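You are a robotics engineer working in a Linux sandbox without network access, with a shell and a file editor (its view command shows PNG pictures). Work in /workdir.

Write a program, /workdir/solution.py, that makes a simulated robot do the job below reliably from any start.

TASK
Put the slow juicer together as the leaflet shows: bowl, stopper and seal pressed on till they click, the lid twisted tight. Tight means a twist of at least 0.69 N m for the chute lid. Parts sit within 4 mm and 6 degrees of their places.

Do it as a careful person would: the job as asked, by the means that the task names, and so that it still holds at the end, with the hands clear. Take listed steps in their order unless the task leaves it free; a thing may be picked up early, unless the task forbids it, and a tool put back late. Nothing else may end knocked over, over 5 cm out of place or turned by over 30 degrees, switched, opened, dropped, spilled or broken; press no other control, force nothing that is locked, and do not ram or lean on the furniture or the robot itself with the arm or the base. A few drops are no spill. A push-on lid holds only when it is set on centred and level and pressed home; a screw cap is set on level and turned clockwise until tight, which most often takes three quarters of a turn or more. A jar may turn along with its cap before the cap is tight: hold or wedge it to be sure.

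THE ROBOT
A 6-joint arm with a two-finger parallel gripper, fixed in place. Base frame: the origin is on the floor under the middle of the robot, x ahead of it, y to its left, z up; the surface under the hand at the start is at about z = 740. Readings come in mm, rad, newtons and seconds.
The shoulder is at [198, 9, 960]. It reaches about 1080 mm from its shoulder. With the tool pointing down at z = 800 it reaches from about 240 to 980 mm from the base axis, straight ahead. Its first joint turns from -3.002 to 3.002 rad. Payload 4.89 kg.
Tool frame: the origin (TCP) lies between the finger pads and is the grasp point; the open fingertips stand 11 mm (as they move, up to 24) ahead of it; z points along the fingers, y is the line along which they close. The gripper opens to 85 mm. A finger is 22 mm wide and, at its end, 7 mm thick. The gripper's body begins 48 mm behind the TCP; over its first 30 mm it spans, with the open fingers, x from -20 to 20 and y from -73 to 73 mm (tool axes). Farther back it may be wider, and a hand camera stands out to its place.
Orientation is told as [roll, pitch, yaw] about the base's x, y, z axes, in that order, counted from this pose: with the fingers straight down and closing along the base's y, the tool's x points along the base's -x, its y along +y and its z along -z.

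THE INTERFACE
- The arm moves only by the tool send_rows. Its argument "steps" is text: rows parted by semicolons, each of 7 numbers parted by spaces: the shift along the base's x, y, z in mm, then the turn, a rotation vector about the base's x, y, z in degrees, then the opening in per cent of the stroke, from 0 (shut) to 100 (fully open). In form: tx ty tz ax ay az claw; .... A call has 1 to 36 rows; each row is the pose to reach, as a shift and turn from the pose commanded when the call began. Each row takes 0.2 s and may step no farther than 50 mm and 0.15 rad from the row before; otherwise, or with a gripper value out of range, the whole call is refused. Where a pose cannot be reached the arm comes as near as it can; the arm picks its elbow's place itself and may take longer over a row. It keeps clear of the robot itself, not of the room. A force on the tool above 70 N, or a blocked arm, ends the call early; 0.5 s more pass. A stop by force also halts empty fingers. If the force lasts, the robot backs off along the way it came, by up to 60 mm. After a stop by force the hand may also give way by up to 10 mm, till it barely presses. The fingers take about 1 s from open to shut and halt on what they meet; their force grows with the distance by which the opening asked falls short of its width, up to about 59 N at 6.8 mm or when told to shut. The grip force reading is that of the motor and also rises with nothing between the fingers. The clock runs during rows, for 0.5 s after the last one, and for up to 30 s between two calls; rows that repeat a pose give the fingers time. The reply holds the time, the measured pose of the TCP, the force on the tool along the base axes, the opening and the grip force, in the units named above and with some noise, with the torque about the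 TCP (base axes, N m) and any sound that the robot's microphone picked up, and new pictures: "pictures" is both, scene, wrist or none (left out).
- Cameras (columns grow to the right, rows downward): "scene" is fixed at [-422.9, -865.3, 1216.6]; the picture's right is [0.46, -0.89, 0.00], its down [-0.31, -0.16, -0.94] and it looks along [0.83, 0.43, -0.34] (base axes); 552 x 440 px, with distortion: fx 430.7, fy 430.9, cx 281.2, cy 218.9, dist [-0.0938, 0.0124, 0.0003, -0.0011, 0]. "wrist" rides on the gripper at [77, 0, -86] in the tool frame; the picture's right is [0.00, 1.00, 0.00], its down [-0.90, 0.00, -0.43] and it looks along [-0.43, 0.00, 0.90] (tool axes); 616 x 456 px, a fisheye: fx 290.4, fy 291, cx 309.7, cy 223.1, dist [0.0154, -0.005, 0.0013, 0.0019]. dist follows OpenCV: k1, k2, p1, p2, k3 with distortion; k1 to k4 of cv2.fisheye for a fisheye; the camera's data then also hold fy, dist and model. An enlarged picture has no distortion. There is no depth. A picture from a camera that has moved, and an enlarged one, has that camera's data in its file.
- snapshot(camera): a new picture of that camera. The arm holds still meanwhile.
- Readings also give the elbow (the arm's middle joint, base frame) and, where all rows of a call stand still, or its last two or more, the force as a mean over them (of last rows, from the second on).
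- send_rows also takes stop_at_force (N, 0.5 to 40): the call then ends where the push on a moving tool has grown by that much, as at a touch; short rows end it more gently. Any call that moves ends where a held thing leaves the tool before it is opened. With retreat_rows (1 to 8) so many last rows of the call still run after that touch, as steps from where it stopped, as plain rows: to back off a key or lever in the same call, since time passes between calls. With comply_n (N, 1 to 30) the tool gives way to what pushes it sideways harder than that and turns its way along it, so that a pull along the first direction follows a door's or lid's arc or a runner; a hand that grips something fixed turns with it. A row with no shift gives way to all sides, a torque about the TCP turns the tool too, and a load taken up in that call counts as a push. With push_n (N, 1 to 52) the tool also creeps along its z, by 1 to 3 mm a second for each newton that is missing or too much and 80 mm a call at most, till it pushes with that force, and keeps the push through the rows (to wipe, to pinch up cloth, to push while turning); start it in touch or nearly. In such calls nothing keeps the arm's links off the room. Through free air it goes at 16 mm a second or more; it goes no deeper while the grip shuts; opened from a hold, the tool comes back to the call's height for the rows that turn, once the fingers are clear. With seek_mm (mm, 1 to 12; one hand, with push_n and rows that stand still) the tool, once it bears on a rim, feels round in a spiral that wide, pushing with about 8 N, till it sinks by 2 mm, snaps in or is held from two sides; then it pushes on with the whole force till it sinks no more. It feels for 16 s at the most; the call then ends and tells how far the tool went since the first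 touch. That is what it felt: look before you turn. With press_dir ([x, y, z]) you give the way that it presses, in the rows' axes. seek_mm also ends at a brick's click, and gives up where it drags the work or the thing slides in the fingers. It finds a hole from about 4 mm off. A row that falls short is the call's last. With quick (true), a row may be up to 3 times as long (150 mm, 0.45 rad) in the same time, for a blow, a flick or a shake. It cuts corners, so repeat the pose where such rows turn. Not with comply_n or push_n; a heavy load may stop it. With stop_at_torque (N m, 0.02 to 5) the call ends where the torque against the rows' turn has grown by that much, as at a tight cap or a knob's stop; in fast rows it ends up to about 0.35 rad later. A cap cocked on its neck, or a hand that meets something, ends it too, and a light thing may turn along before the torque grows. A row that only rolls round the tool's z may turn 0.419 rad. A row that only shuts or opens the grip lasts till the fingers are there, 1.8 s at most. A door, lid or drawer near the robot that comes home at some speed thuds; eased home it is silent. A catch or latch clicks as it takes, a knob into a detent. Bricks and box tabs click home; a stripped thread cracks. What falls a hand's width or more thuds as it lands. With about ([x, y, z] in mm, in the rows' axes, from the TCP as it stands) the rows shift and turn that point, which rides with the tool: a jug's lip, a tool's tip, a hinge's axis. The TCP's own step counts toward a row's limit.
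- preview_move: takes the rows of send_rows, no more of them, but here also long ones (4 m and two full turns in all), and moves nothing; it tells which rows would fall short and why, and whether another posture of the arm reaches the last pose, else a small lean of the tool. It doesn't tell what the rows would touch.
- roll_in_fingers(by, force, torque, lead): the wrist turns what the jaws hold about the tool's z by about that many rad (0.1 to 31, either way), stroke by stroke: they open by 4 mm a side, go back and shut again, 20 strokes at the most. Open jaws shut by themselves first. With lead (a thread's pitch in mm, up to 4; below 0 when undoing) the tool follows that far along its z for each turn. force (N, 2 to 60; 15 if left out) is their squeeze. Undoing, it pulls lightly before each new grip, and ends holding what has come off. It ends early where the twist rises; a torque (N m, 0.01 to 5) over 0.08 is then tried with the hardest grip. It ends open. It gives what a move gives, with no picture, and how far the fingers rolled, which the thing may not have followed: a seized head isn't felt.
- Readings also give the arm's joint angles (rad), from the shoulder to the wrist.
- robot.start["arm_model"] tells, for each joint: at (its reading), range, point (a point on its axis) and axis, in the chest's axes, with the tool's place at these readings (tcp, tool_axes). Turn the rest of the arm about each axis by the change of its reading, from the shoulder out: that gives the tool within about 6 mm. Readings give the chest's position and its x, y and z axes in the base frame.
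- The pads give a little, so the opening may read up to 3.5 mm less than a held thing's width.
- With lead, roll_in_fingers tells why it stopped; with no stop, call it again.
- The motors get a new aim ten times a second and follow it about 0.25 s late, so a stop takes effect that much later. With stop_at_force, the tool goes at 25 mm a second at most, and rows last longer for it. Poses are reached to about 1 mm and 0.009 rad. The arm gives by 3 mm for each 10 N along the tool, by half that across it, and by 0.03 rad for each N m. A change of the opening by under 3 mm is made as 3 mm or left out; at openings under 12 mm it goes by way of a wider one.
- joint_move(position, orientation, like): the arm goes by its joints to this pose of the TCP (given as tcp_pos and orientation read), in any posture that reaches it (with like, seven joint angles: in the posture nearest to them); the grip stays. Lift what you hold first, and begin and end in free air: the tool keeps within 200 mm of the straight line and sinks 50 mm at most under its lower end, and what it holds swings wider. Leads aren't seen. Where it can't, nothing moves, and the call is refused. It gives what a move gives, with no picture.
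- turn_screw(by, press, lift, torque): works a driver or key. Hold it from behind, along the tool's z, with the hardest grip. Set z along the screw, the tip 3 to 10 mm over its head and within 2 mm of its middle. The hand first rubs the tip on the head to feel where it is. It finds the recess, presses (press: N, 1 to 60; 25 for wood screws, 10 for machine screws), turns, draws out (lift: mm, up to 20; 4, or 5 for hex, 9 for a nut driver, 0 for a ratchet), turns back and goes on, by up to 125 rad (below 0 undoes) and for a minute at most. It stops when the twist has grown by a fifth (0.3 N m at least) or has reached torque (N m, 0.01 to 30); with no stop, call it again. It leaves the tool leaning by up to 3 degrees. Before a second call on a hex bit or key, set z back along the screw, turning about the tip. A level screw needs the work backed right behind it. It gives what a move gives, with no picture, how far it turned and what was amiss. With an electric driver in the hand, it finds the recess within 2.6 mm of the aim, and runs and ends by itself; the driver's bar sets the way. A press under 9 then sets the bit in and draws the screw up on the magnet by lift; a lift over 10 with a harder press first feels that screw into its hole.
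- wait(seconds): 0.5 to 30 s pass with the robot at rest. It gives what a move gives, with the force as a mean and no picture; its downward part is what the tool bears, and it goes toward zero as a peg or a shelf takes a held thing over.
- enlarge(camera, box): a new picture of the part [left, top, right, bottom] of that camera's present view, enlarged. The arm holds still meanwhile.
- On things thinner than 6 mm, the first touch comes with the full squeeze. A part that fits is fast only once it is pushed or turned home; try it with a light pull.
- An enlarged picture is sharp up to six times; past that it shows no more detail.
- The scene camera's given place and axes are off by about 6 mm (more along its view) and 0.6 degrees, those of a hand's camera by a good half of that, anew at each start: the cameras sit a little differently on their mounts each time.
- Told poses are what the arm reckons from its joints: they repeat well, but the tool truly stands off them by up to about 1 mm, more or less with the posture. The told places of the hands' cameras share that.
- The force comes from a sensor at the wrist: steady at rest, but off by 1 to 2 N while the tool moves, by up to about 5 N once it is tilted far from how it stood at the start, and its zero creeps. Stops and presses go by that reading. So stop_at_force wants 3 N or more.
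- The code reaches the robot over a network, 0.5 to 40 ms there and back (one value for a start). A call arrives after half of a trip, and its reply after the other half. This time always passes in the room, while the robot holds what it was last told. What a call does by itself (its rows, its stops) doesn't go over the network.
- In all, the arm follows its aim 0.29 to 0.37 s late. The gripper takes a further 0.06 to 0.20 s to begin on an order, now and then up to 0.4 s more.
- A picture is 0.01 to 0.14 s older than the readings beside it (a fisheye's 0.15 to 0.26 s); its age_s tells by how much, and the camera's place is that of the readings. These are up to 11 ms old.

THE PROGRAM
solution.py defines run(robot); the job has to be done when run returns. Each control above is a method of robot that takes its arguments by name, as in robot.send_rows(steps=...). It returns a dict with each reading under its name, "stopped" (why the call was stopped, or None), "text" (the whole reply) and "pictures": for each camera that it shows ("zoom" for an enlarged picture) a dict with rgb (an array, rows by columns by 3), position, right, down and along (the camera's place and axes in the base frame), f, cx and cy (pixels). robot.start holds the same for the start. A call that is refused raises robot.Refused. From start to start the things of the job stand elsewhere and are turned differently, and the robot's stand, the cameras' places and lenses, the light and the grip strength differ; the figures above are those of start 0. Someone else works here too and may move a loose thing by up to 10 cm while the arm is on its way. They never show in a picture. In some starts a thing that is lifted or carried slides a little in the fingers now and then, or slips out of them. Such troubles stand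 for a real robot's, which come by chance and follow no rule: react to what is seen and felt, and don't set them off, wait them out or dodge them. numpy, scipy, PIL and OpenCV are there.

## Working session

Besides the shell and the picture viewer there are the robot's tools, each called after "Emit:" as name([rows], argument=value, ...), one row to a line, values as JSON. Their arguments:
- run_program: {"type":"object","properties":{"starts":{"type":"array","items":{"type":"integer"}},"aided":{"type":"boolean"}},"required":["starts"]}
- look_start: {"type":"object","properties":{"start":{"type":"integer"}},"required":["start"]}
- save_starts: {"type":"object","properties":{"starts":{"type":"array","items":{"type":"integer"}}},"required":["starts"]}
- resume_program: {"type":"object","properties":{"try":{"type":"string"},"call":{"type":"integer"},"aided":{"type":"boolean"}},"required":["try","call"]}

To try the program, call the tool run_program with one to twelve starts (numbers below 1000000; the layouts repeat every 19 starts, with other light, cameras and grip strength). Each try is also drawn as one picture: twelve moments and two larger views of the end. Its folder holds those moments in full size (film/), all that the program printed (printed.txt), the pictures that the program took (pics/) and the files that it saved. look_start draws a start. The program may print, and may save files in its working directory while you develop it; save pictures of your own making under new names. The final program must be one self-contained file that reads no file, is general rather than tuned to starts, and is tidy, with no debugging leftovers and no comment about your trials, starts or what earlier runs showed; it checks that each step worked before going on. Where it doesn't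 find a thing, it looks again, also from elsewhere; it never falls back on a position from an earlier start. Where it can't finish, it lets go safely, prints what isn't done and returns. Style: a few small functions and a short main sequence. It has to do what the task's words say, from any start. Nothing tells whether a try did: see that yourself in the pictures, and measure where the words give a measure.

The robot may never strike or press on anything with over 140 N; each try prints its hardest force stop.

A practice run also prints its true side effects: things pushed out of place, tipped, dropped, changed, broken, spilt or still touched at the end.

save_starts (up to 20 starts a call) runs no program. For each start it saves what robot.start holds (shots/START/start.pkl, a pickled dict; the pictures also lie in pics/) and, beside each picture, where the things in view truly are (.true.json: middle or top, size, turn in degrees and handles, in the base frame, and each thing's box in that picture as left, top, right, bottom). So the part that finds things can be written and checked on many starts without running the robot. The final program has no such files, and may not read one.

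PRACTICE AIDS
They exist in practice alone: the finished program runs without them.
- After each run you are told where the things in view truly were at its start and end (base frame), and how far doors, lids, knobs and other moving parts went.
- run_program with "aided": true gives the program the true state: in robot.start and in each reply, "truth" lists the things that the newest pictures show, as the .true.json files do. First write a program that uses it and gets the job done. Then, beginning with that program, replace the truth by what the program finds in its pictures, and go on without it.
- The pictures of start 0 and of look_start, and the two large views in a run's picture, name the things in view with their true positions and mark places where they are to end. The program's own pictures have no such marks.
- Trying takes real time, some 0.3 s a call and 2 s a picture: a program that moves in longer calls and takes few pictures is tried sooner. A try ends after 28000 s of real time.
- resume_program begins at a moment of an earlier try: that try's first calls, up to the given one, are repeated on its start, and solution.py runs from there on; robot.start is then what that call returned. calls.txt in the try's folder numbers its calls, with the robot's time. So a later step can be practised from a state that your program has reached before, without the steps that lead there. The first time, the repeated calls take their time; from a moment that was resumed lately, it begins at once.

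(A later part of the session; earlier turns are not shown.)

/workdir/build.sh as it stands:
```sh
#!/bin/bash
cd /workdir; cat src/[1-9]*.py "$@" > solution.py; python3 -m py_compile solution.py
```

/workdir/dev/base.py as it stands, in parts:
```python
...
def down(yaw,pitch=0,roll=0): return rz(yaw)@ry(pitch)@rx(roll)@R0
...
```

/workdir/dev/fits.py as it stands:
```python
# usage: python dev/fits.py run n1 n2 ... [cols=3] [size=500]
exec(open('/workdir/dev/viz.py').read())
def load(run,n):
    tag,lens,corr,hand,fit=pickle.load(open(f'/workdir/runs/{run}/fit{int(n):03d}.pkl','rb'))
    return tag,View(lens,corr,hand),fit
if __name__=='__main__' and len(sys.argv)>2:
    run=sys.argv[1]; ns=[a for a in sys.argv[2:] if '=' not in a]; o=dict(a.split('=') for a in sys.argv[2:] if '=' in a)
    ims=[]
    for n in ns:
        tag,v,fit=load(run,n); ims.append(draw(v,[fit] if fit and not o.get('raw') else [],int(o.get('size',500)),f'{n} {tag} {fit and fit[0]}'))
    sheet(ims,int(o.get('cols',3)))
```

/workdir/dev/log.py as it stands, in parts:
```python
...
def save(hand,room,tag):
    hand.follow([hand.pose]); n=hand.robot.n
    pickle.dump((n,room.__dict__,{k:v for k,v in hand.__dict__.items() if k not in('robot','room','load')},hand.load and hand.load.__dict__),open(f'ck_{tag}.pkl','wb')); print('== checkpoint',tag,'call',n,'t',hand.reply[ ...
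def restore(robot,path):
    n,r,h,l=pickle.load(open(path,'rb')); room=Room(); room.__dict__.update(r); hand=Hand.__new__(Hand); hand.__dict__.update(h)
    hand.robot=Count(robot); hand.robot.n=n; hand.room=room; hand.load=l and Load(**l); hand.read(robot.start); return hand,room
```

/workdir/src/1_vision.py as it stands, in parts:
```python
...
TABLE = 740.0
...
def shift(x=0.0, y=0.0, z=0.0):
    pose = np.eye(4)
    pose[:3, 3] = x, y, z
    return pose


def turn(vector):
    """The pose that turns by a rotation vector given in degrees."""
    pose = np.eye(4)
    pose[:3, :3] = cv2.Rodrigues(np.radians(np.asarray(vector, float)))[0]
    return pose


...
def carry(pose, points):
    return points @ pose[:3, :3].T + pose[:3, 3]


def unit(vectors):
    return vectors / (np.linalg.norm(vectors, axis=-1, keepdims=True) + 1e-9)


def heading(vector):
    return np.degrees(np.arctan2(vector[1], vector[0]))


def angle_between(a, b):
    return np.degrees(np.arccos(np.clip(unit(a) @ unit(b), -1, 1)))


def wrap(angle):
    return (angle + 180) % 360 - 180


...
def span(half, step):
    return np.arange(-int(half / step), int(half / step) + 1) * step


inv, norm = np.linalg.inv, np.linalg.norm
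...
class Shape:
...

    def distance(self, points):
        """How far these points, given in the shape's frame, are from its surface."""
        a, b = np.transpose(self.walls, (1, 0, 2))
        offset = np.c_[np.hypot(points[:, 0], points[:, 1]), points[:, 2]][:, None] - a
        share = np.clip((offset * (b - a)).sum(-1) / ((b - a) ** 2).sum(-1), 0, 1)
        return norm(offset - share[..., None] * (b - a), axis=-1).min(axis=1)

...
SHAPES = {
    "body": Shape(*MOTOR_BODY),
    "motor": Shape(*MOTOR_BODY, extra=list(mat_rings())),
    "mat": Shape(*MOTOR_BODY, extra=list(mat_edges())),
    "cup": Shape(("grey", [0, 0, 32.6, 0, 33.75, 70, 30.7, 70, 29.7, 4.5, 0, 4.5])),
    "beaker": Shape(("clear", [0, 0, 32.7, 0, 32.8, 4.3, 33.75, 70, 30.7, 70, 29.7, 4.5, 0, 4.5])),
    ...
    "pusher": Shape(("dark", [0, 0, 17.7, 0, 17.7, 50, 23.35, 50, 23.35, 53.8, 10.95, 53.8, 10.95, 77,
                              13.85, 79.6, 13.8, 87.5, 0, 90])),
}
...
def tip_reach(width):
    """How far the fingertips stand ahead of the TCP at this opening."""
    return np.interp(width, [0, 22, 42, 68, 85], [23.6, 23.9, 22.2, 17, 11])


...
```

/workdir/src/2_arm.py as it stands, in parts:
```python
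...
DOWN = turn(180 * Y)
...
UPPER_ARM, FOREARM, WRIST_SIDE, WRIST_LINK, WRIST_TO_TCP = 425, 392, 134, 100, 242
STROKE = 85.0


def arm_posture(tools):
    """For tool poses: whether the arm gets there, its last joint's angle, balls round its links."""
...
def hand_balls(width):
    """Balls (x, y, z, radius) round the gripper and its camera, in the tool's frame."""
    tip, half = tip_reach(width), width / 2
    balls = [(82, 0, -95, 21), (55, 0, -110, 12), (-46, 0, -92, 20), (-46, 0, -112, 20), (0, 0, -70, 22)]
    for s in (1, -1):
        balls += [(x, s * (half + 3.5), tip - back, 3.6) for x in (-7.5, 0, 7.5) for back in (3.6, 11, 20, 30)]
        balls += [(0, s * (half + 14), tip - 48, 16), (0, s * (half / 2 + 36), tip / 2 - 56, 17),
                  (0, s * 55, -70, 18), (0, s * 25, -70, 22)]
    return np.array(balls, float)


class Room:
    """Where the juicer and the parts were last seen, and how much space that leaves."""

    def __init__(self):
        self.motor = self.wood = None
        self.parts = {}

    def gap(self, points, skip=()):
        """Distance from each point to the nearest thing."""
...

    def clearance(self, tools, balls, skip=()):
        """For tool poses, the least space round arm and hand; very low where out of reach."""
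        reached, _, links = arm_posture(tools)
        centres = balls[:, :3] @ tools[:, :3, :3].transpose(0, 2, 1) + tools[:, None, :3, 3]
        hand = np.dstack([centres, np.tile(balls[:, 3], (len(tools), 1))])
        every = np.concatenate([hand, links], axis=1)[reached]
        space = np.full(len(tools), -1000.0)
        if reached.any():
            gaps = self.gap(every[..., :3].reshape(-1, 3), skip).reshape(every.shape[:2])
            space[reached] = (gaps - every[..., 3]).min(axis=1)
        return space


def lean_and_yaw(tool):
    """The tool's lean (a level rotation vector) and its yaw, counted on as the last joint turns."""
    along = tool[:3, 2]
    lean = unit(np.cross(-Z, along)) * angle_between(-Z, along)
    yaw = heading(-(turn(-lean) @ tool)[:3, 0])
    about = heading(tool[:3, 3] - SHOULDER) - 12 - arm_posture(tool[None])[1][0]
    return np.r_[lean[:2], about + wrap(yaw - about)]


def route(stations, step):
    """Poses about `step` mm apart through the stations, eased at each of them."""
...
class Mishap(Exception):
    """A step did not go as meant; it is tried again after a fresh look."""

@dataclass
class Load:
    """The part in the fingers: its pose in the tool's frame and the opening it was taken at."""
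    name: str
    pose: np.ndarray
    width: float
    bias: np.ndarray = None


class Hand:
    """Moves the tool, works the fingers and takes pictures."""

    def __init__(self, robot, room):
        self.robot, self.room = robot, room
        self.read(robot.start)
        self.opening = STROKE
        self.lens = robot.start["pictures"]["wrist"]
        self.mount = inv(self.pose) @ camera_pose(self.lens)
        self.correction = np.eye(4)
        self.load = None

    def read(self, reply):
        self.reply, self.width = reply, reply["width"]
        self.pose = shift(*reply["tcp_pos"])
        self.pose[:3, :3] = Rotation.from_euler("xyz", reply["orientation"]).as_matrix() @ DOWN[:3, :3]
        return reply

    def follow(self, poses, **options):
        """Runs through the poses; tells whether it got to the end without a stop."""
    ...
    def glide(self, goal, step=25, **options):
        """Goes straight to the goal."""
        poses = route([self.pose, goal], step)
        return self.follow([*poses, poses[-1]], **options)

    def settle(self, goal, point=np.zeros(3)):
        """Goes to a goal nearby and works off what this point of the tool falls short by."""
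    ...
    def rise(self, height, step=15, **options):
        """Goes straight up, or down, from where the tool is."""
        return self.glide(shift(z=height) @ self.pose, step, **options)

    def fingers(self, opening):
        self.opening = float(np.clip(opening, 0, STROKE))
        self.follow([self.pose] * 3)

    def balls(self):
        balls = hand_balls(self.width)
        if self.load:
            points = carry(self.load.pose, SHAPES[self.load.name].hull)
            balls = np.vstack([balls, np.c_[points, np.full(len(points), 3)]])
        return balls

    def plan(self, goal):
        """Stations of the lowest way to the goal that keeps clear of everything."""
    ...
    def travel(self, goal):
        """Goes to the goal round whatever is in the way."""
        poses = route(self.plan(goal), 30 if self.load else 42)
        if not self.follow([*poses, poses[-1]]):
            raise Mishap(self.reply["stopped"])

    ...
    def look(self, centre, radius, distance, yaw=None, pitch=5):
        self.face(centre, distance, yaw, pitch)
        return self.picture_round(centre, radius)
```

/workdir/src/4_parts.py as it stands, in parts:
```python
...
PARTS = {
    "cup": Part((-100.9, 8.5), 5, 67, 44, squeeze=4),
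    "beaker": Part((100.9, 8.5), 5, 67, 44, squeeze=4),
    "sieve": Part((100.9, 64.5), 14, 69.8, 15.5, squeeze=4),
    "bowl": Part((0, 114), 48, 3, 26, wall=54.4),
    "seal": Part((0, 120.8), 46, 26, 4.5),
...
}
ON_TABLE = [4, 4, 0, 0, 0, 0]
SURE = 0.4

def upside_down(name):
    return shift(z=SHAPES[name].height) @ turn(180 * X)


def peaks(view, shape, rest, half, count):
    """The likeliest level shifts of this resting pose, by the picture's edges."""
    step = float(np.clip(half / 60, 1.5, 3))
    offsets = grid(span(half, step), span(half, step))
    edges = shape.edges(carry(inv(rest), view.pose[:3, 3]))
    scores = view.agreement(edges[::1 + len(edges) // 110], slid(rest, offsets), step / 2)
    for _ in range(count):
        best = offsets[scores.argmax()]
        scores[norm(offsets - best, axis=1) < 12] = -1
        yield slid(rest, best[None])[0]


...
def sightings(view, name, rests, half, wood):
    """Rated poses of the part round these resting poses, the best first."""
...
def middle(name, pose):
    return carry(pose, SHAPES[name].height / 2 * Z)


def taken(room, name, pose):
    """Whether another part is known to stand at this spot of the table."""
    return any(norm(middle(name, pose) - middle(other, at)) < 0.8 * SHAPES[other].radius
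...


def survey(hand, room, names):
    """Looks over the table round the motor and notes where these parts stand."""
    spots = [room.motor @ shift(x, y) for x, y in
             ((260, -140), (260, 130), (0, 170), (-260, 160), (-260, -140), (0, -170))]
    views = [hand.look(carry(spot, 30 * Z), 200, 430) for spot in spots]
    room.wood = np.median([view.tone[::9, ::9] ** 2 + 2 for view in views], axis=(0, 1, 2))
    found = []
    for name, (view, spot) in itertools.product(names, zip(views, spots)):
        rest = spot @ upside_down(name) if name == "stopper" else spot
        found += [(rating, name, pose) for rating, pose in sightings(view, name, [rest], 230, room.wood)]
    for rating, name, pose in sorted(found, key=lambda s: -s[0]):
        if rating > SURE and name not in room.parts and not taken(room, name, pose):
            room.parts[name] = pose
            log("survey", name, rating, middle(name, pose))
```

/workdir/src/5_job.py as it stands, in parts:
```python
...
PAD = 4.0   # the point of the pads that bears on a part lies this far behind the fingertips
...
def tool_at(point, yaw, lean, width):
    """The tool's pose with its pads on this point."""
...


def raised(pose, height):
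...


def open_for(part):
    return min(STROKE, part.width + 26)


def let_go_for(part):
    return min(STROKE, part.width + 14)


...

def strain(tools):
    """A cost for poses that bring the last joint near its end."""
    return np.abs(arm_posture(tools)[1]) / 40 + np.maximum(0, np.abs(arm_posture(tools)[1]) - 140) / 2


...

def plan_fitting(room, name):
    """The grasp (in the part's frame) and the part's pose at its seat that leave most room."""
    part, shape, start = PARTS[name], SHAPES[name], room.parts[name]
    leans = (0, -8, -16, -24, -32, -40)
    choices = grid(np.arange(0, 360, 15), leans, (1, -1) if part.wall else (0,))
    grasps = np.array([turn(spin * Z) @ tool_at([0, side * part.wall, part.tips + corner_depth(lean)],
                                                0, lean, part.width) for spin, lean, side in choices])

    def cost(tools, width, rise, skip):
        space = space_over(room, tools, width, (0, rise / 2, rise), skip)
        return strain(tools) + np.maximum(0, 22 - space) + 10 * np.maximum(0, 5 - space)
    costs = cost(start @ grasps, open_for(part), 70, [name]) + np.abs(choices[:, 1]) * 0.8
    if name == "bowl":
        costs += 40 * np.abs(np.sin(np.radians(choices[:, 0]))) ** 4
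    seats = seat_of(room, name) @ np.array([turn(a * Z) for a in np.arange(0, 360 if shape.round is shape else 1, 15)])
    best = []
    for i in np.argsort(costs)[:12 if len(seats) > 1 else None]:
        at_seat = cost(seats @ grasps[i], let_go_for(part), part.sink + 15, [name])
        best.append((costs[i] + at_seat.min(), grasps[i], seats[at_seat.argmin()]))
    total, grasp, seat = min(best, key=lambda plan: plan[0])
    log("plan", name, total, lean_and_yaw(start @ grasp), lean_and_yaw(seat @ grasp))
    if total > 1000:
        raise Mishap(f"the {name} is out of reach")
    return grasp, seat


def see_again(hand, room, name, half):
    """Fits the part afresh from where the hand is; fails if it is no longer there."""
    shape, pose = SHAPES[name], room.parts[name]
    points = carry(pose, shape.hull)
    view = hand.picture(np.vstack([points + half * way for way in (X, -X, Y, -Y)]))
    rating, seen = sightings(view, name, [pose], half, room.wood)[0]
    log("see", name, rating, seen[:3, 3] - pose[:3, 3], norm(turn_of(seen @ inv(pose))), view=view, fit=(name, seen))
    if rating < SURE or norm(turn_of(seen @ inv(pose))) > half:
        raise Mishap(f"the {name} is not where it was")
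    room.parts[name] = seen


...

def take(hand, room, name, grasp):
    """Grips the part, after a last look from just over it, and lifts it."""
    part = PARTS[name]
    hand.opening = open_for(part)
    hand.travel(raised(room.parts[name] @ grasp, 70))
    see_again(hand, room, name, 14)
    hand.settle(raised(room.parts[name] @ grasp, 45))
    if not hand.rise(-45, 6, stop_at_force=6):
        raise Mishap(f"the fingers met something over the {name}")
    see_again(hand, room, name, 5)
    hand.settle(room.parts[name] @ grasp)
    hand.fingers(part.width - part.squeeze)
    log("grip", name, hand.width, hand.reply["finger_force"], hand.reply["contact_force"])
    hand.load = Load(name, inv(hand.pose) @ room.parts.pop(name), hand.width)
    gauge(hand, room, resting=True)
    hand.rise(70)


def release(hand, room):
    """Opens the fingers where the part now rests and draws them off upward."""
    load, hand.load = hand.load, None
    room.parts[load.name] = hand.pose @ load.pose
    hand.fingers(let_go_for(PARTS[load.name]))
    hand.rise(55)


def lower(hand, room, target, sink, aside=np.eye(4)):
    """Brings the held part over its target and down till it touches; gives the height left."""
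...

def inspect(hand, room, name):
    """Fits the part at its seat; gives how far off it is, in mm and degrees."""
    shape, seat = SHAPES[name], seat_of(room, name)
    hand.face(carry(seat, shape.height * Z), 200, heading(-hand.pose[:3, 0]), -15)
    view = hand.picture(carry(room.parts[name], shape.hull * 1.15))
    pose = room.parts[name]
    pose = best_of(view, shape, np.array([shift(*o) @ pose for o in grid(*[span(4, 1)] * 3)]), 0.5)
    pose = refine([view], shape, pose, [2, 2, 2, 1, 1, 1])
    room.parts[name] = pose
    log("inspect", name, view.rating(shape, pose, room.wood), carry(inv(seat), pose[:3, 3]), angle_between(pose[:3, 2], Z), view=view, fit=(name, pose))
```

View /workdir/pics/g.png

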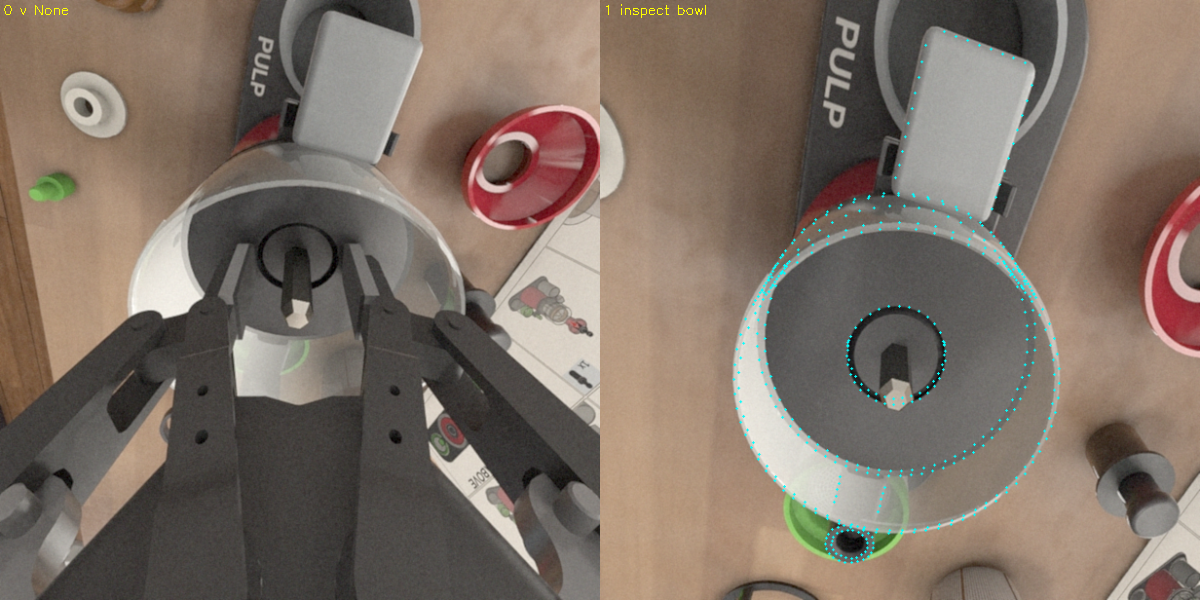

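```bash
cd /workdir
python - <<'EOF'
p='/workdir/src/1_vision.py'; s=open(p).read()
s=s.replace('''    def distance(self, points):''','''    def rests(self):
        """The poses in which it can rest on a table, from upright to upside down."""
        corners = np.array([a for a, _ in self.walls])
        outline = cv2.convexHull(np.float32([*corners, *corners * [-1, 1]]))[:, 0]
        poses = {}
        for a, b in zip(outline, np.roll(outline, -1, axis=0)):
            up = unit(b - a)[::-1] * [-1, 1]
            if norm(b - a) > 9.5 and up[0] < 0.01:
                tilt = abs(heading(up[::-1]))
                poses[tilt] = shift(-self.height / 2 * abs(up[0]), 0, -a @ up) @ turn(tilt * Y)
        return [poses[tilt] for tilt in sorted(poses)]

    def distance(self, points):''')
open(p,'w').write(s)
EOF
cat > /tmp/t4.py <<'EOF'
exec(open('/workdir/dev/viz.py').read())
for n in PARTS:
    print(n,[(round(tilt_of(r),1) if 0 else round(angle_between(r[:3,2],Z),1),np.round(middle(n,r),1).tolist(),round(carry(r,SHAPES[n].round.rims[:,:3])[:,2].min(),1)) for r in SHAPES[n].rests()])
EOF
python /tmp/t4.py
```

```text
cup [(np.float64(0.0), [0.0, 0.0, 35.0], np.float64(0.0)), (np.float64(89.1), [-0.0, 0.0, 33.2], np.float64(0.0)), (np.float64(180.0), [0.0, 0.0, 35.0], np.float64(0.0))]
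beaker [(np.float64(0.0), [0.0, 0.0, 35.0], np.float64(0.0)), (np.float64(89.2), [-0.0, 0.0, 33.2], np.float64(0.0)), (np.float64(180.0), [0.0, 0.0, 35.0], np.float64(0.0))]
sieve [(np.float64(0.0), [0.0, 0.0, 14.0], np.float64(0.0)), (np.float64(60.6), [0.0, 0.0, 30.3], np.float64(0.0)), (np.float64(90.0), [0.0, 0.0, 34.8], np.float64(0.0)), (np.float64(180.0), [0.0, 0.0, 14.0], np.float64(-0.0))]
bowl [(np.float64(0.0), [0.0, 0.0, 25.6], np.float64(0.0)), (np.float64(90.8), [-0.0, 0.0, 55.6], np.float64(0.0)), (np.float64(180.0), [0.0, 0.0, 25.5], np.float64(-0.0))]
seal [(np.float64(0.0), [0.0, 0.0, 7.0], np.float64(0.0)), (np.float64(135.0), [-0.0, 0.0, 14.1], np.float64(0.0)), (np.float64(180.0), [0.0, 0.0, 6.9], np.float64(-0.0))]
stopper [(np.float64(0.0), [0.0, 0.0, 14.0], np.float64(0.0)), (np.float64(69.3), [0.0, 0.0, 10.2], np.float64(0.0)), (np.float64(90.0), [0.0, 0.0, 10.9], np.float64(0.0)), (np.float64(180.0), [0.0, 0.0, 14.0], np.float64(0.0))]
frame [(np.float64(0.0), [0.0, 0.0, 29.9], np.float64(0.0)), (np.float64(90.0), [0.0, 0.0, 51.4], np.float64(0.0)), (np.float64(180.0), [0.0, 0.0, 29.9], np.float64(-0.0))]
basket [(np.float64(0.0), [0.0, 0.0, 36.5], np.float64(0.0)), (np.float64(79.9), [0.0, 0.0, 40.5], np.float64(0.0)), (np.float64(90.0), [0.0, 0.0, 44.6], np.float64(0.0)), (np.float64(180.0), [0.0, 0.0, 36.5], np.float64(0.0))]
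auger [(np.float64(0.0), [0.0, 0.0, 29.6], np.float64(0.0)), (np.float64(105.7), [-0.0, 0.0, 17.4], np.float64(0.0)), (np.float64(115.8), [-0.0, 0.0, 18.9], np.float64(0.0)), (np.float64(180.0), [0.0, 0.0, 29.6], np.float64(-0.0))]
lid [(np.float64(0.0), [0.0, 0.0, 48.5], np.float64(0.0)), (np.float64(90.4), [0.0, 0.0, 59.9], np.float64(0.0)), (np.float64(124.6), [-0.0, 0.0, 45.1], np.float64(0.0)), (np.float64(180.0), [0.0, 0.0, 48.5], np.float64(0.0))]
hopper [(np.float64(0.0), [0.0, 0.0, 22.0], np.float64(0.0)), (np.float64(60.0), [0.0, 0.0, 33.5], np.float64(0.0)), (np.float64(90.0), [0.0, 0.0, 45.7], np.float64(0.0)), (np.float64(180.0), [0.0, 0.0, 22.0], np.float64(-0.0))]
pusher [(np.float64(0.0), [0.0, 0.0, 43.8], np.float64(0.0)), (np.float64(83.6), [0.0, 0.0, 22.5], np.float64(0.0)), (np.float64(105.8), [0.0, 0.0, 25.2], np.float64(0.0)), (np.float64(169.7), [-0.0, 0.0, 45.5], np.float64(0.0))]
```

```bash
cd /workdir && python - <<'EOF'
p='/workdir/src/1_vision.py'; s=open(p).read()
a=s.index('    def rests(self):'); b=s.index('    def distance(self')
s=s[:a]+'''    def rests(self):
        """The poses in which it can rest on a table, from upright to upside down."""
        a, b = np.transpose(self.walls, (1, 0, 2))
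        r, z = ((a + b) / 2).T
        centre = np.array([0, np.average(z, weights=r * r * (b - a)[:, 1])])
        outline = cv2.convexHull(np.float32([*a, *a * [-1, 1]]))[:, 0]
        poses = {}
        for a, b in zip(outline, np.roll(outline, -1, axis=0)):
            up = unit(b - a)[::-1] * [-1, 1]
            if up[0] < 0.01 and 0 < (centre - a) @ unit(b - a) < norm(b - a):
                tilt = abs(heading(up[::-1]))
                poses[tilt] = shift(self.height / 2 * up[0], 0, -a @ up) @ turn(tilt * Y)
        return [poses[tilt] for tilt in sorted(poses)]

'''+s[b:]
s=s.replace('''def wrap(angle):''','''def tilt_of(pose):
    return angle_between(pose[:3, 2], Z)


def wrap(angle):''')
open(p,'w').write(s)

p='/workdir/src/2_arm.py'; s=open(p).read()
s=s.replace('''        self.robot, self.room = robot, room
''','''        self.robot, self.room, self.heard = robot, room, ""
''')
s=s.replace('''        self.reply, self.width = reply, reply["width"]
''','''        self.reply, self.width = reply, reply["width"]
        self.heard += str(reply.get("heard") or "")
''')
s=s.replace('''        poses = route([self.pose, goal], step)
        return self.follow([*poses, poses[-1]], **options)
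''','''        for _ in range(2):
            poses = route([self.pose, goal], step)
            arrived = self.follow([*poses, poses[-1]], **options)
            if arrived or "left the tool" not in self.reply["stopped"]:
                break
        return arrived
''')
open(p,'w').write(s)

p='/workdir/src/4_parts.py'; s=open(p).read()
a=s.index('@dataclass'); b=s.index('ON_TABLE =')
s=s[:a]+'''@dataclass
class Part:
    """Where a part belongs on the motor, and how the fingers take it."""
    seat: tuple         # x and z of its foot in the motor's frame
    sink: float         # how far it goes down from first entering to its seat
    width: float        # of what the fingers close on
    tips: float         # height of the fingertips over its foot
    wall: float = 0.0   # radius of the wall that is pinched; 0 where it is taken across
    squeeze: float = 8  # by how much the opening asked falls short of the width
    waist: tuple = ()   # height and width where it is taken to be turned over
    press: tuple = ()   # height of the face and opening of the fingers that click it home


PARTS = {
    "cup": Part((-100.9, 9.2), 5, 67, 44, squeeze=4, waist=(40, 66.6)),
    "beaker": Part((100.9, 9.2), 5, 67, 44, squeeze=4, waist=(40, 66.6)),
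    "sieve": Part((100.9, 65), 14, 69.8, 15.5, squeeze=4, waist=(20, 69.6)),
    "bowl": Part((0, 115.1), 48, 3, 26, wall=54.4, press=(6, 43)),
    "stopper": Part((84.7, 126.4), 14, 21.8, 16, waist=(16.8, 21.8), press=(28, 0)),
    "seal": Part((0, 121.1), 44, 26, 4.5, waist=(1.5, 47.7), press=(3, 32)),
    "frame": Part((0, 121.1), 46, 4.3, 52.5, wall=49.25),
    "basket": Part((0, 121.1), 60, 3, 62, wall=43.05, waist=(12, 73)),
    "auger": Part((0, 135), 58, 13.8, 46, waist=(20, 46)),
    "lid": Part((0, 156), 38, 44, 68, waist=(66, 44)),
    "hopper": Part((0, 238), 14, 3, 35.5, wall=44.1, waist=(7, 52)),
    "pusher": Part((0, 204), 52, 27.6, 75, waist=(36, 35.4)),
}
'''+s[b:]
a=s.index('def upside_down('); b=s.index('def peaks(')
s=s[:a]+s[b:]
s=s.replace('''rest = spot @ upside_down(name) if name == "stopper" else spot''','''rest = spot @ SHAPES[name].rests()[-1 if name == "stopper" else 0]''')
s+='''

def all_rests(name, spot):
    """Every way in which the part can rest on the table at this spot."""
    return [shift(*spot[:2], TABLE) @ turn(yaw * Z) @ rest for rest in SHAPES[name].rests()
            for yaw in (np.arange(0, 360, 15) if abs(rest[2, 2]) < 0.9 else [0])]


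def locate(hand, room, name):
    """Looks for the part where it was last seen, then round there."""
    spot = middle(name, room.parts.pop(name))
    for half, distance in ((35, 230), (130, 380)):
        view = hand.look(spot, half + SHAPES[name].radius + 25, distance)
        for rating, pose in sightings(view, name, all_rests(name, spot), half, room.wood):
            log("locate", name, rating, middle(name, pose), tilt_of(pose), view=view, fit=(name, pose))
            if rating > SURE and not taken(room, name, pose):
                room.parts[name] = pose
                return
    raise Mishap(f"the {name} is not found")
'''
open(p,'w').write(s)

p='/workdir/src/5_job.py'; s=open(p).read()
s=s.replace('''def open_for(part):
    return min(STROKE, part.width + 26)


def let_go_for(part):
    return min(STROKE, part.width + 14)
''','''def open_for(width):
    return min(STROKE, width + 26)


def let_go_for(width):
    return min(STROKE, width + 14)
''')
s=s.replace('open_for(part), 70','open_for(part.width), 70').replace('let_go_for(part), part.sink','let_go_for(part.width), part.sink')
a=s.index('def strain('); b=s.index('def plan_fitting(')
s=s[:a]+'''def awkwardness(room, name, tools, width, rise):
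    """A cost for tool poses with little space round them or with the last joint near its end."""
    space = np.min([room.clearance(raised(tools, h), hand_balls(width), [name]) for h in (0, rise / 2, rise)], axis=0)
    roll = np.abs(arm_posture(tools)[1])
    return roll / 40 + np.maximum(0, roll - 140) / 2 + np.maximum(0, 22 - space) + 10 * np.maximum(0, 5 - space)


'''+s[b:]
a=s.index('\n    def cost(tools, width'); b=s.index('    costs = cost(')
s=s[:a]+s[b:]
s=s.replace('cost(start @ grasps, open_for(part.width), 70, [name])','awkwardness(room, name, start @ grasps, open_for(part.width), 70)')
s=s.replace('cost(seats @ grasps[i], let_go_for(part.width), part.sink + 15, [name])','awkwardness(room, name, seats @ grasps[i], let_go_for(part.width), part.sink + 15)')
s=s.replace('''def see_again(''','''def plan_turning(room, name):
    """A grasp, and the next resting pose toward upright to which the leaning hand can turn the part."""
    (height, width), start = PARTS[name].waist, room.parts[name]
    rest = [pose for pose in SHAPES[name].rests() if tilt_of(pose) < max(1, tilt_of(start) - 35)][-1]
    spot, yaws = shift(*middle(name, start)[:2], TABLE), np.array([turn(a * Z) for a in np.arange(0, 360, 15)])
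    spins = yaws if start[2, 2] < -0.9 else [turn(heading(-start[2, :2]) * Z)]
    ends, best = spot @ yaws @ rest, []
    for spin, side, split in itertools.product(spins, (0, 180), span(15, 5)):
        slant = split - (tilt_of(start) + tilt_of(rest)) / 2
        depth = min(12, *((carry(pose, height * Z)[2] - TABLE - 1 - 11 * abs(np.sin(lean))) / np.cos(lean)
                          for pose in (start, ends[0]) for lean in [np.radians(tilt_of(pose) + slant)]))
        grasp = shift(z=height) @ turn(slant * Y) @ turn(side * Z) @ DOWN @ shift(z=depth - tip_reach(width))
        if depth > 2:
            pick = start @ spin @ grasp
            costs = awkwardness(room, name, np.array([pick, *ends @ grasp]), open_for(width), 70)
            there = costs[1:] + np.abs(wrap(np.arange(0, 360, 15) - heading((start @ spin)[:3, 1]) + 90)) / 60
            best.append((costs[0] + there.min() - 5 * pick[2, 0], spin @ grasp, ends[there.argmin()] @ inv(spin)))
    total, grasp, end = min(best, key=lambda plan: plan[0])
    log("turning", name, total, lean_and_yaw(start @ grasp), lean_and_yaw(end @ grasp), tilt_of(start), tilt_of(end))
    return grasp, end


def see_again(''')
s=s.replace('''def take(hand, room, name, grasp):''','''def take(hand, room, name, grasp, width):''')
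s=s.replace('''    part = PARTS[name]
    hand.opening = open_for(part)
''','''    hand.opening = open_for(width)
''').replace('hand.fingers(part.width - part.squeeze)','hand.fingers(width - PARTS[name].squeeze)').replace('let_go_for(PARTS[load.name])','let_go_for(load.width)')
s=s.replace('''def inspect(''','''def stand_up(hand, room, name):
    """Turns a part that lies or stands on its head, by up to a quarter turn at a time."""
    while tilt_of(room.parts[name]) > 20:
        grasp, end = plan_turning(room, name)
        take(hand, room, name, grasp, PARTS[name].waist[1])
        lower(hand, room, end, 4)
        release(hand, room)
        locate(hand, room, name)


def press_home(hand, room, name):
    """Presses on the part with the fingertips, harder and harder, till it clicks."""
    height, hand.opening = PARTS[name].press
    face = carry(room.parts[name], (height + PAD) * Z)
    tools = np.array([tool_at(face, heading(-hand.pose[:3, 0]) + a, 0, hand.opening) for a in span(180, 15)])
    tool = tools[(awkwardness(room, name, tools, hand.opening, 50) + np.abs(span(180, 15)) / 30).argmin()]
    hand.fingers(hand.opening)
    hand.travel(raised(tool, 55))
    hand.settle(raised(tool, 12))
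    hand.rise(-18, 4, stop_at_force=5)
    hand.heard = ""
    for force in (12, 20, 28, 36, 44, 52, 52):
        hand.follow([hand.pose] * 6, push_n=force)
        log("push", force, hand.pose[2, 3] - tool[2, 3], hand.reply["contact_force"], hand.reply["ft_torque"], hand.width)
        if "snap" in hand.heard:
            break
    hand.rise(65)


def inspect(''')
open(p,'w').write(s)
EOF
python /tmp/t4.py | sed 's/np.float64//g'
cat > dev/e3.py <<'EOF'
def run(robot):
    hand,room=restore(robot,'/workdir/runs/019_start2/ck_bowl.pkl'); hand.heard=''
    for name in ['stopper','seal']:
        stand_up(hand,room,name); save(hand,room,name+'_up')
        grasp,seat=plan_fitting(room,name)
        take(hand,room,name,grasp,PARTS[name].width)
        lower(hand,room,seat,PARTS[name].sink)
        release(hand,room); inspect(hand,room,name)
        press_home(hand,room,name); inspect(hand,room,name); save(hand,room,name)
EOF
./build.sh dev/log.py dev/e3.py
cat > /tmp/t5.py <<'EOF'
exec(open('/workdir/dev/viz.py').read())
def log(*a,**k): print(*[np.round(x,2) if not isinstance(x,str) else x for x in a])
room=Room(); room.__dict__.update(pickle.load(open('/workdir/runs/019_start2/ck_bowl.pkl','rb'))[1])
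for k in range(2):
    t=time.time(); g,e=plan_turning(room,'stopper'); print(time.time()-t, np.round(room.parts['stopper']@g,1),np.round(e@g,1)); room.parts['stopper']=e
EOF
python /tmp/t5.py
```

```text
cup [((0.0), [0.0, 0.0, 35.0], (0.0)), ((89.1), [-0.0, 0.0, 33.2], (0.0)), ((180.0), [0.0, 0.0, 35.0], (0.0))]
beaker [((0.0), [0.0, 0.0, 35.0], (0.0)), ((89.2), [-0.0, 0.0, 33.2], (0.0)), ((180.0), [0.0, 0.0, 35.0], (0.0))]
sieve [((0.0), [0.0, 0.0, 14.0], (0.0)), ((180.0), [0.0, 0.0, 14.0], (-0.0))]
bowl [((0.0), [0.0, 0.0, 25.6], (0.0)), ((90.8), [-0.0, 0.0, 55.6], (0.0)), ((180.0), [0.0, 0.0, 25.5], (-0.0))]
stopper [((0.0), [0.0, 0.0, 14.0], (0.0)), ((69.3), [0.0, 0.0, 10.2], (0.0)), ((90.0), [0.0, 0.0, 10.9], (0.0)), ((135.6), [0.0, 0.0, 16.6], (0.0)), ((180.0), [0.0, 0.0, 14.0], (0.0))]
seal [((0.0), [0.0, 0.0, 7.0], (0.0)), ((180.0), [0.0, 0.0, 6.9], (-0.0))]
frame [((0.0), [0.0, 0.0, 29.9], (0.0)), ((90.0), [0.0, 0.0, 51.4], (0.0)), ((180.0), [0.0, 0.0, 29.9], (-0.0))]
basket [((0.0), [0.0, 0.0, 36.5], (0.0)), ((79.9), [0.0, 0.0, 40.5], (0.0)), ((180.0), [0.0, 0.0, 36.5], (0.0))]
auger [((0.0), [0.0, 0.0, 29.6], (0.0)), ((105.7), [-0.0, 0.0, 17.4], (0.0)), ((180.0), [0.0, 0.0, 29.6], (-0.0))]
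lid [((0.0), [0.0, 0.0, 48.5], (0.0)), ((90.4), [0.0, 0.0, 59.9], (0.0)), ((124.6), [-0.0, 0.0, 45.1], (0.0)), ((162.1), [0.0, 0.0, 52.0], (0.0)), ((180.0), [0.0, 0.0, 48.5], (0.0))]
hopper [((0.0), [0.0, 0.0, 22.0], (0.0)), ((60.0), [0.0, 0.0, 33.5], (0.0)), ((180.0), [0.0, 0.0, 22.0], (-0.0))]
pusher [((0.0), [0.0, 0.0, 43.8], (0.0)), ((83.6), [0.0, 0.0, 22.5], (0.0)), ((169.7), [-0.0, 0.0, 45.5], (0.0))]
turning stopper 27.72 [ 35.97   9.56 -75.11] [ -6.97  -1.87 -75.  ] 180.0 135.57
4.427638053894043 [[-2.000e-01  1.000e+00 -2.000e-01  3.186e+02]
 [ 8.000e-01  3.000e-01  6.000e-01 -4.553e+02]
 [ 6.000e-01 -0.000e+00 -8.000e-01  7.667e+02]
 [ 0.000e+00  0.000e+00  0.000e+00  1.000e+00]] [[-3.000e-01  1.000e+00  0.000e+00  3.155e+02]
 [ 1.000e+00  3.000e-01 -1.000e-01 -4.435e+02]
 [-1.000e-01  0.000e+00 -1.000e+00  7.739e+02]
 [ 0.000e+00  0.000e+00  0.000e+00  1.000e+00]]
turning stopper 29.85 [  7.52   2.01 -75.  ] [-36.5   -9.78 -75.  ] 135.57 90.0
0.1922779083251953 [[-3.000e-01  1.000e+00 -0.000e+00  3.168e+02]
 [ 1.000e+00  3.000e-01  1.000e-01 -4.485e+02]
 [ 1.000e-01  0.000e+00 -1.000e+00  7.743e+02]
 [ 0.000e+00  0.000e+00  0.000e+00  1.000e+00]] [[-2.000e-01  1.000e+00  2.000e-01  3.132e+02]
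 [ 8.000e-01  3.000e-01 -6.000e-01 -4.349e+02]
 [-6.000e-01  0.000e+00 -8.000e-01  7.666e+02]
 [ 0.000e+00  0.000e+00  0.000e+00  1.000e+00]]
```

```bash
cd /workdir && python - <<'EOF'
p='/workdir/src/1_vision.py'; s=open(p).read()
s=s.replace('and 0 < (centre - a) @ unit(b - a) < norm(b - a):','and 1.5 < (centre - a) @ unit(b - a) < norm(b - a) - 1.5:').replace('13.8, 87.5, 0, 90]','13.8, 87.5, 0, 87.5]')
open(p,'w').write(s)
p='/workdir/src/2_arm.py'; s=open(p).read()
a=s.index('    def clearance('); b=s.index('def lean_and_yaw')
s=s[:a]+'''    def spaces(self, tools, balls, skip=()):
        """For tool poses, the space round each ball of hand and arm; very low where out of reach."""
        reached, _, links = arm_posture(tools)
        centres = balls[:, :3] @ tools[:, :3, :3].transpose(0, 2, 1) + tools[:, None, :3, 3]
        hand = np.dstack([centres, np.tile(balls[:, 3], (len(tools), 1))])
        every = np.concatenate([hand, links], axis=1)
        spaces, every = np.full(every.shape[:2], -1000.0), every[reached]
        spaces[reached] = self.gap(every[..., :3].reshape(-1, 3), skip).reshape(every.shape[:2]) - every[..., 3]
        return spaces

    def clearance(self, tools, balls):
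        return self.spaces(tools, balls).min(axis=1)


'''+s[b:]
a=s.index('    balls = [(82, 0, -95, 21)'); b=s.index('class Room:')
s=s[:a]+'''    balls = [(x, s * (half + 3.5), tip - back, 3.6)
             for s in (1, -1) for x in (-7.5, 0, 7.5) for back in (3.6, 11, 20, 30)]
    balls += [(82, 0, -95, 21), (55, 0, -110, 12), (-46, 0, -92, 20), (-46, 0, -112, 20), (0, 0, -70, 22)]
    for s in (1, -1):
        balls += [(0, s * (half + 14), tip - 48, 16), (0, s * (half / 2 + 36), tip / 2 - 56, 17),
                  (0, s * 55, -70, 18), (0, s * 25, -70, 22)]
    return np.array(balls, float)


'''+s[b:]
s=s.replace('STROKE = 85.0\n','STROKE = 85.0\nFINGER_BALLS = 24\n').replace('round the gripper and its camera, in','round the fingers, then the gripper and its camera, in')
open(p,'w').write(s)
p='/workdir/src/5_job.py'; s=open(p).read()
a=s.index('    space = np.min([room.clearance(raised'); b=s.index('def plan_fitting(')
s=s[:a]+'''    spaces = np.min([room.spaces(raised(tools, h), hand_balls(width), [name]) for h in (0, rise / 2, rise)], axis=0)
    fingers, rest = spaces[:, :FINGER_BALLS].min(axis=1), spaces[:, FINGER_BALLS:].min(axis=1)
    roll = np.abs(arm_posture(tools)[1])
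    return (roll / 40 + np.maximum(0, roll - 140) / 2 + np.maximum(0, 8 - fingers) + 20 * np.maximum(0, -fingers)
            + np.maximum(0, 22 - rest) + 10 * np.maximum(0, 5 - rest))


'''+s[b:]
open(p,'w').write(s)
EOF
python /tmp/t4.py | sed 's/np.float64//g' | grep -E 'stopper|lid|push'; python /tmp/t5.py | grep turning; ./build.sh dev/log.py dev/e3.py
```

```text
stopper [((0.0), [0.0, 0.0, 14.0], (0.0)), ((90.0), [0.0, 0.0, 10.9], (0.0)), ((180.0), [0.0, 0.0, 14.0], (0.0))]
lid [((0.0), [0.0, 0.0, 48.5], (0.0)), ((90.4), [0.0, 0.0, 59.9], (0.0)), ((124.6), [-0.0, 0.0, 45.1], (0.0)), ((180.0), [0.0, 0.0, 48.5], (0.0))]
pusher [((0.0), [0.0, 0.0, 43.8], (0.0)), ((83.6), [0.0, 0.0, 22.5], (0.0)), ((180.0), [0.0, 0.0, 43.8], (0.0))]
turning stopper 3.03 [ 50.    -0.1  -90.11] [-38.64 -10.35 -75.  ] 180.0 90.0
turning stopper 2.3 [ 43.46  11.65 -75.  ] [-43.47 -11.65 -75.  ] 90.0 0.0
```

Emit:
resume_program(try="019_start2", call=136)

```text
start 2: the program crashed; ended at 255 s after 0 calls; force stops 0; side effects: none; picture: runs/020_start2/film.png
truly, at the start (base frame, mm): juice beaker middle [171.0, -641.0, 775.0], turned 93.0 degrees; pulp cup middle [539.0, -252.0, 775.0], turned -158.0 degrees; froth sieve middle [266.0, -562.0, 754.0], turned -54.0 degrees; wiper frame middle [268.0, -738.0, 770.0], turned -13.0 degrees; strainer basket middle [437.0, -795.0, 776.0], turned -38.0 degrees; auger middle [476.0, -358.0, 770.0], turned -97.0 degrees; hopper middle [659.0, -614.0, 762.0], turned 95.0 degrees; pusher middle [580.0, -710.0, 785.0], turned 63.0 degrees; juicer bowl middle [703.0, -339.0, 766.0], turned -59.0 degrees; spout stopper middle [317.0, -442.0, 754.0], turned 47.0 degrees; shaft seal middle [393.0, -411.0, 747.0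], turned -3.0 degrees; chute lid middle [891.0, -522.0, 789.0], turned -10.0 degrees; juicer motor middle [502.0, -544.0, 821.0], turned -135.0 degrees
truly, at the end (base frame, mm): juice beaker middle [430.0, -617.0, 784.0], turned -146.0 degrees; pulp cup middle [572.0, -474.0, 784.0], turned 117.0 degrees; froth sieve middle [429.0, -617.0, 819.0], turned -73.0 degrees; wiper frame middle [268.0, -738.0, 770.0], turned -13.0 degrees; strainer basket middle [437.0, -795.0, 776.0], turned -38.0 degrees; auger middle [476.0, -358.0, 770.0], turned -97.0 degrees; hopper middle [659.0, -614.0, 762.0], turned 95.0 degrees; pusher middle [580.0, -710.0, 785.0], turned 63.0 degrees; juicer bowl middle [501.0, -545.0, 881.0], turned -134.0 degrees; spout stopper middle [317.0, -442.0, 754.0], turned 47.0 degrees; shaft seal middle [393.0, -411.0, 747.0], turned -3.0 degrees; chute lid middle [891.0, -522.0, 789.0], turned -10.0 degrees; juicer motor middle [502.0, -545.0, 821.0], turned -135.0 degrees; leaflet middle [671.0, -855.0, 873.0], turned -135.0 degrees
Traceback (most recent call last):
  File "solution.py", line 1046, in run
    hand,room=restore(robot,'/workdir/runs/019_start2/ck_bowl.pkl'); hand.heard=''
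              ~~~~~~~^^^^^^^^^^^^^^^^^^^^^^^^^^^^^^^^^^^^^^^^^^^^^^
  File "solution.py", line 1044, in restore
    hand.robot=Count(robot); hand.robot.n=n; hand.room=room; hand.load=l and Load(**l); hand.read(robot.start); return hand,room
                                                                                        ~~~~~~~~~^^^^^^^^^^^^^
  File "solution.py", line 543, in read
    self.heard += str(reply.get("heard") or "")
    ^^^^^^^^^^
AttributeError: 'Hand' object has no attribute 'heard'. Did you mean: 'read'?
```

```bash
cd /workdir && sed -i "s/hand=Hand.__new__(Hand); hand.__dict__.update(h)/hand=Hand.__new__(Hand); hand.heard=''; hand.__dict__.update(h)/" dev/log.py && ./build.sh dev/log.py dev/e3.py
```

```text
(no output)
```

Emit:
resume_program(try="019_start2", call=136)

```text
start 2: the program ran to its end; ended at 422 s after 104 calls; force stops 0; side effects: none; picture: runs/021_start2/film.png
truly, at the start (base frame, mm): juice beaker middle [171.0, -641.0, 775.0], turned 93.0 degrees; pulp cup middle [539.0, -252.0, 775.0], turned -158.0 degrees; froth sieve middle [266.0, -562.0, 754.0], turned -54.0 degrees; wiper frame middle [268.0, -738.0, 770.0], turned -13.0 degrees; strainer basket middle [437.0, -795.0, 776.0], turned -38.0 degrees; auger middle [476.0, -358.0, 770.0], turned -97.0 degrees; hopper middle [659.0, -614.0, 762.0], turned 95.0 degrees; pusher middle [580.0, -710.0, 785.0], turned 63.0 degrees; juicer bowl middle [703.0, -339.0, 766.0], turned -59.0 degrees; spout stopper middle [317.0, -442.0, 754.0], turned 47.0 degrees; shaft seal middle [393.0, -411.0, 747.0], turned -3.0 degrees; chute lid middle [891.0, -522.0, 789.0], turned -10.0 degrees; juicer motor middle [502.0, -544.0, 821.0],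 turned -135.0 degrees
truly, at the end (base frame, mm): juice beaker middle [431.0, -617.0, 784.0], turned -146.0 degrees; pulp cup middle [572.0, -474.0, 784.0], turned 117.0 degrees; froth sieve middle [429.0, -617.0, 819.0], turned -73.0 degrees; wiper frame middle [268.0, -738.0, 770.0], turned -13.0 degrees; strainer basket middle [437.0, -795.0, 776.0], turned -38.0 degrees; auger middle [476.0, -358.0, 770.0], turned -97.0 degrees; hopper middle [659.0, -614.0, 762.0], turned 95.0 degrees; pusher middle [580.0, -710.0, 785.0], turned 63.0 degrees; juicer bowl middle [501.0, -545.0, 881.0], turned -134.0 degrees; spout stopper middle [443.0, -605.0, 881.0], turned -89.0 degrees; shaft seal middle [502.0, -545.0, 869.0], turned -12.0 degrees; chute lid middle [891.0, -522.0, 789.0], turned -10.0 degrees; juicer motor middle [502.0, -545.0, 821.0], turned -135.0 degrees; leaflet middle [671.0, -855.0, 873.0], turned -135.0 degrees
turning stopper 3.03 [50.0, -0.1, -90.11] [-38.64, -10.35, -75.0] 180.0 90.0
see stopper 0.7 [0.41, 1.27, 0.0] 0.0 #0
see stopper 0.73 [-0.1, 0.18, 0.0] 0.0 #1
grip stopper 20.7 34.3 [2.3, -0.3, -1.9]
gauge stopper 0.52 [0.62, -0.06, 0.73] [0.01, 0.0, 0.01] 20.7 #2
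gauge stopper 0.57 [-0.16, -0.06, 0.41] [-0.02, -0.16, -0.02] 20.7 #3
lowered [-0.7, 0.84, -0.11] [0.2, -0.5, 0.6] True
locate stopper 0.56 [314.81, -444.53, 750.93] 90.0 #4
turning stopper 2.15 [48.3, 12.91, -75.04] [-38.64, -10.35, -75.0] 90.0 0.0
see stopper 0.49 [0.3, 0.48, 0.0] 0.04 #5
see stopper 0.44 [-0.52, -0.12, 0.0] 0.23 #6
grip stopper 20.7 36.9 [2.1, -0.5, -2.1]
gauge stopper 0.49 [0.33, -0.57, 0.39] [-0.1, 0.02, 0.08] 20.7 #7
gauge stopper 0.63 [-0.06, -0.0, -0.06] [0.03, -0.27, -0.05] 20.7 #8
lowered [0.14, -0.22, -0.52] [-0.8, -0.3, -0.5] True
locate stopper 0.72 [314.81, -445.35, 754.0] 0.0 #9
== checkpoint stopper_up call 174 t 323.0
plan stopper 3.38 [-0.0, -0.0, -75.0] [-0.0, 0.0, -135.11]
see stopper 0.56 [-0.55, 0.56, 0.0] 0.0 #10
see stopper 0.57 [0.32, 0.01, 0.0] 0.0 #11
grip stopper 20.7 37.0 [0.3, -0.4, 0.0]
gauge stopper 0.35 [0.93, -0.22, 0.0] [0.01, -0.01, 0.0] 20.7 #12
gauge stopper 0.35 [0.67, -0.15, -0.97] [0.28, 0.47, 0.0] 21.2 #13
lowered [0.11, 0.51, 13.06] [1.0, 0.3, -0.8] True
inspect stopper 0.22 [-6.03, 1.09, 9.77] 0.92 #14
push 12 -1.36 [-2.9, -0.2, 12.6] [0.04, 0.23, -0.02] 0.0
push 20 -2.46 [-6.4, -1.5, 19.1] [-0.01, 0.3, -0.05] 0.0
   ! 204 send_rows 368.2 None {'heard': 'snap'}
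push 28 -8.86 [-5.7, 3.9, 25.9] [-0.01, 0.25, -0.02] 0.0
inspect stopper 0.42 [-1.96, 0.42, 6.52] 0.67 #15
== checkpoint stopper call 208 t 372.9
== checkpoint seal_up call 209 t 373.7
plan seal 23.91 [-0.0, -0.0, -60.11] [-0.0, -0.0, -60.11]
see seal 0.83 [0.31, 0.78, 0.0] 0.0 #16
see seal 0.78 [0.05, 0.26, 0.0] 0.0 #17
grip seal 20.1 7.8 [0.4, -0.1, 0.8]
gauge seal 0.16 [0.5, -0.09, 0.0] [0.0, 0.01, 0.0] 20.1 #18
gauge seal 0.23 [0.32, -0.11, -0.34] [0.01, -0.23, 0.0] 20.1 #19
lowered [-0.56, 0.48, 35.94] [0.4, -0.3, -0.7] True
inspect seal 0.11 [0.08, -5.23, 30.32] 0.91 #20
push 12 -28.17 [-0.5, 3.0, 16.8] [0.04, 0.18, 0.02] 31.6
push 20 -28.57 [-0.4, 2.3, 20.5] [-0.07, 0.09, 0.02] 31.6
   ! 236 send_rows 416.9 None {'heard': 'snap'}
push 28 -29.27 [-2.9, 5.6, 29.6] [0.25, 0.15, 0.02] 32.0
inspect seal 0.23 [-0.95, -6.97, 23.71] 1.87 #21
== checkpoint seal call 240 t 421.8
```

```bash
cd /workdir && python dev/fits.py 021_start2 2 3 4 6 7 8 12 13 14 15 17 18 19 20 21 size=380 cols=5
```

```text
(no output)
```

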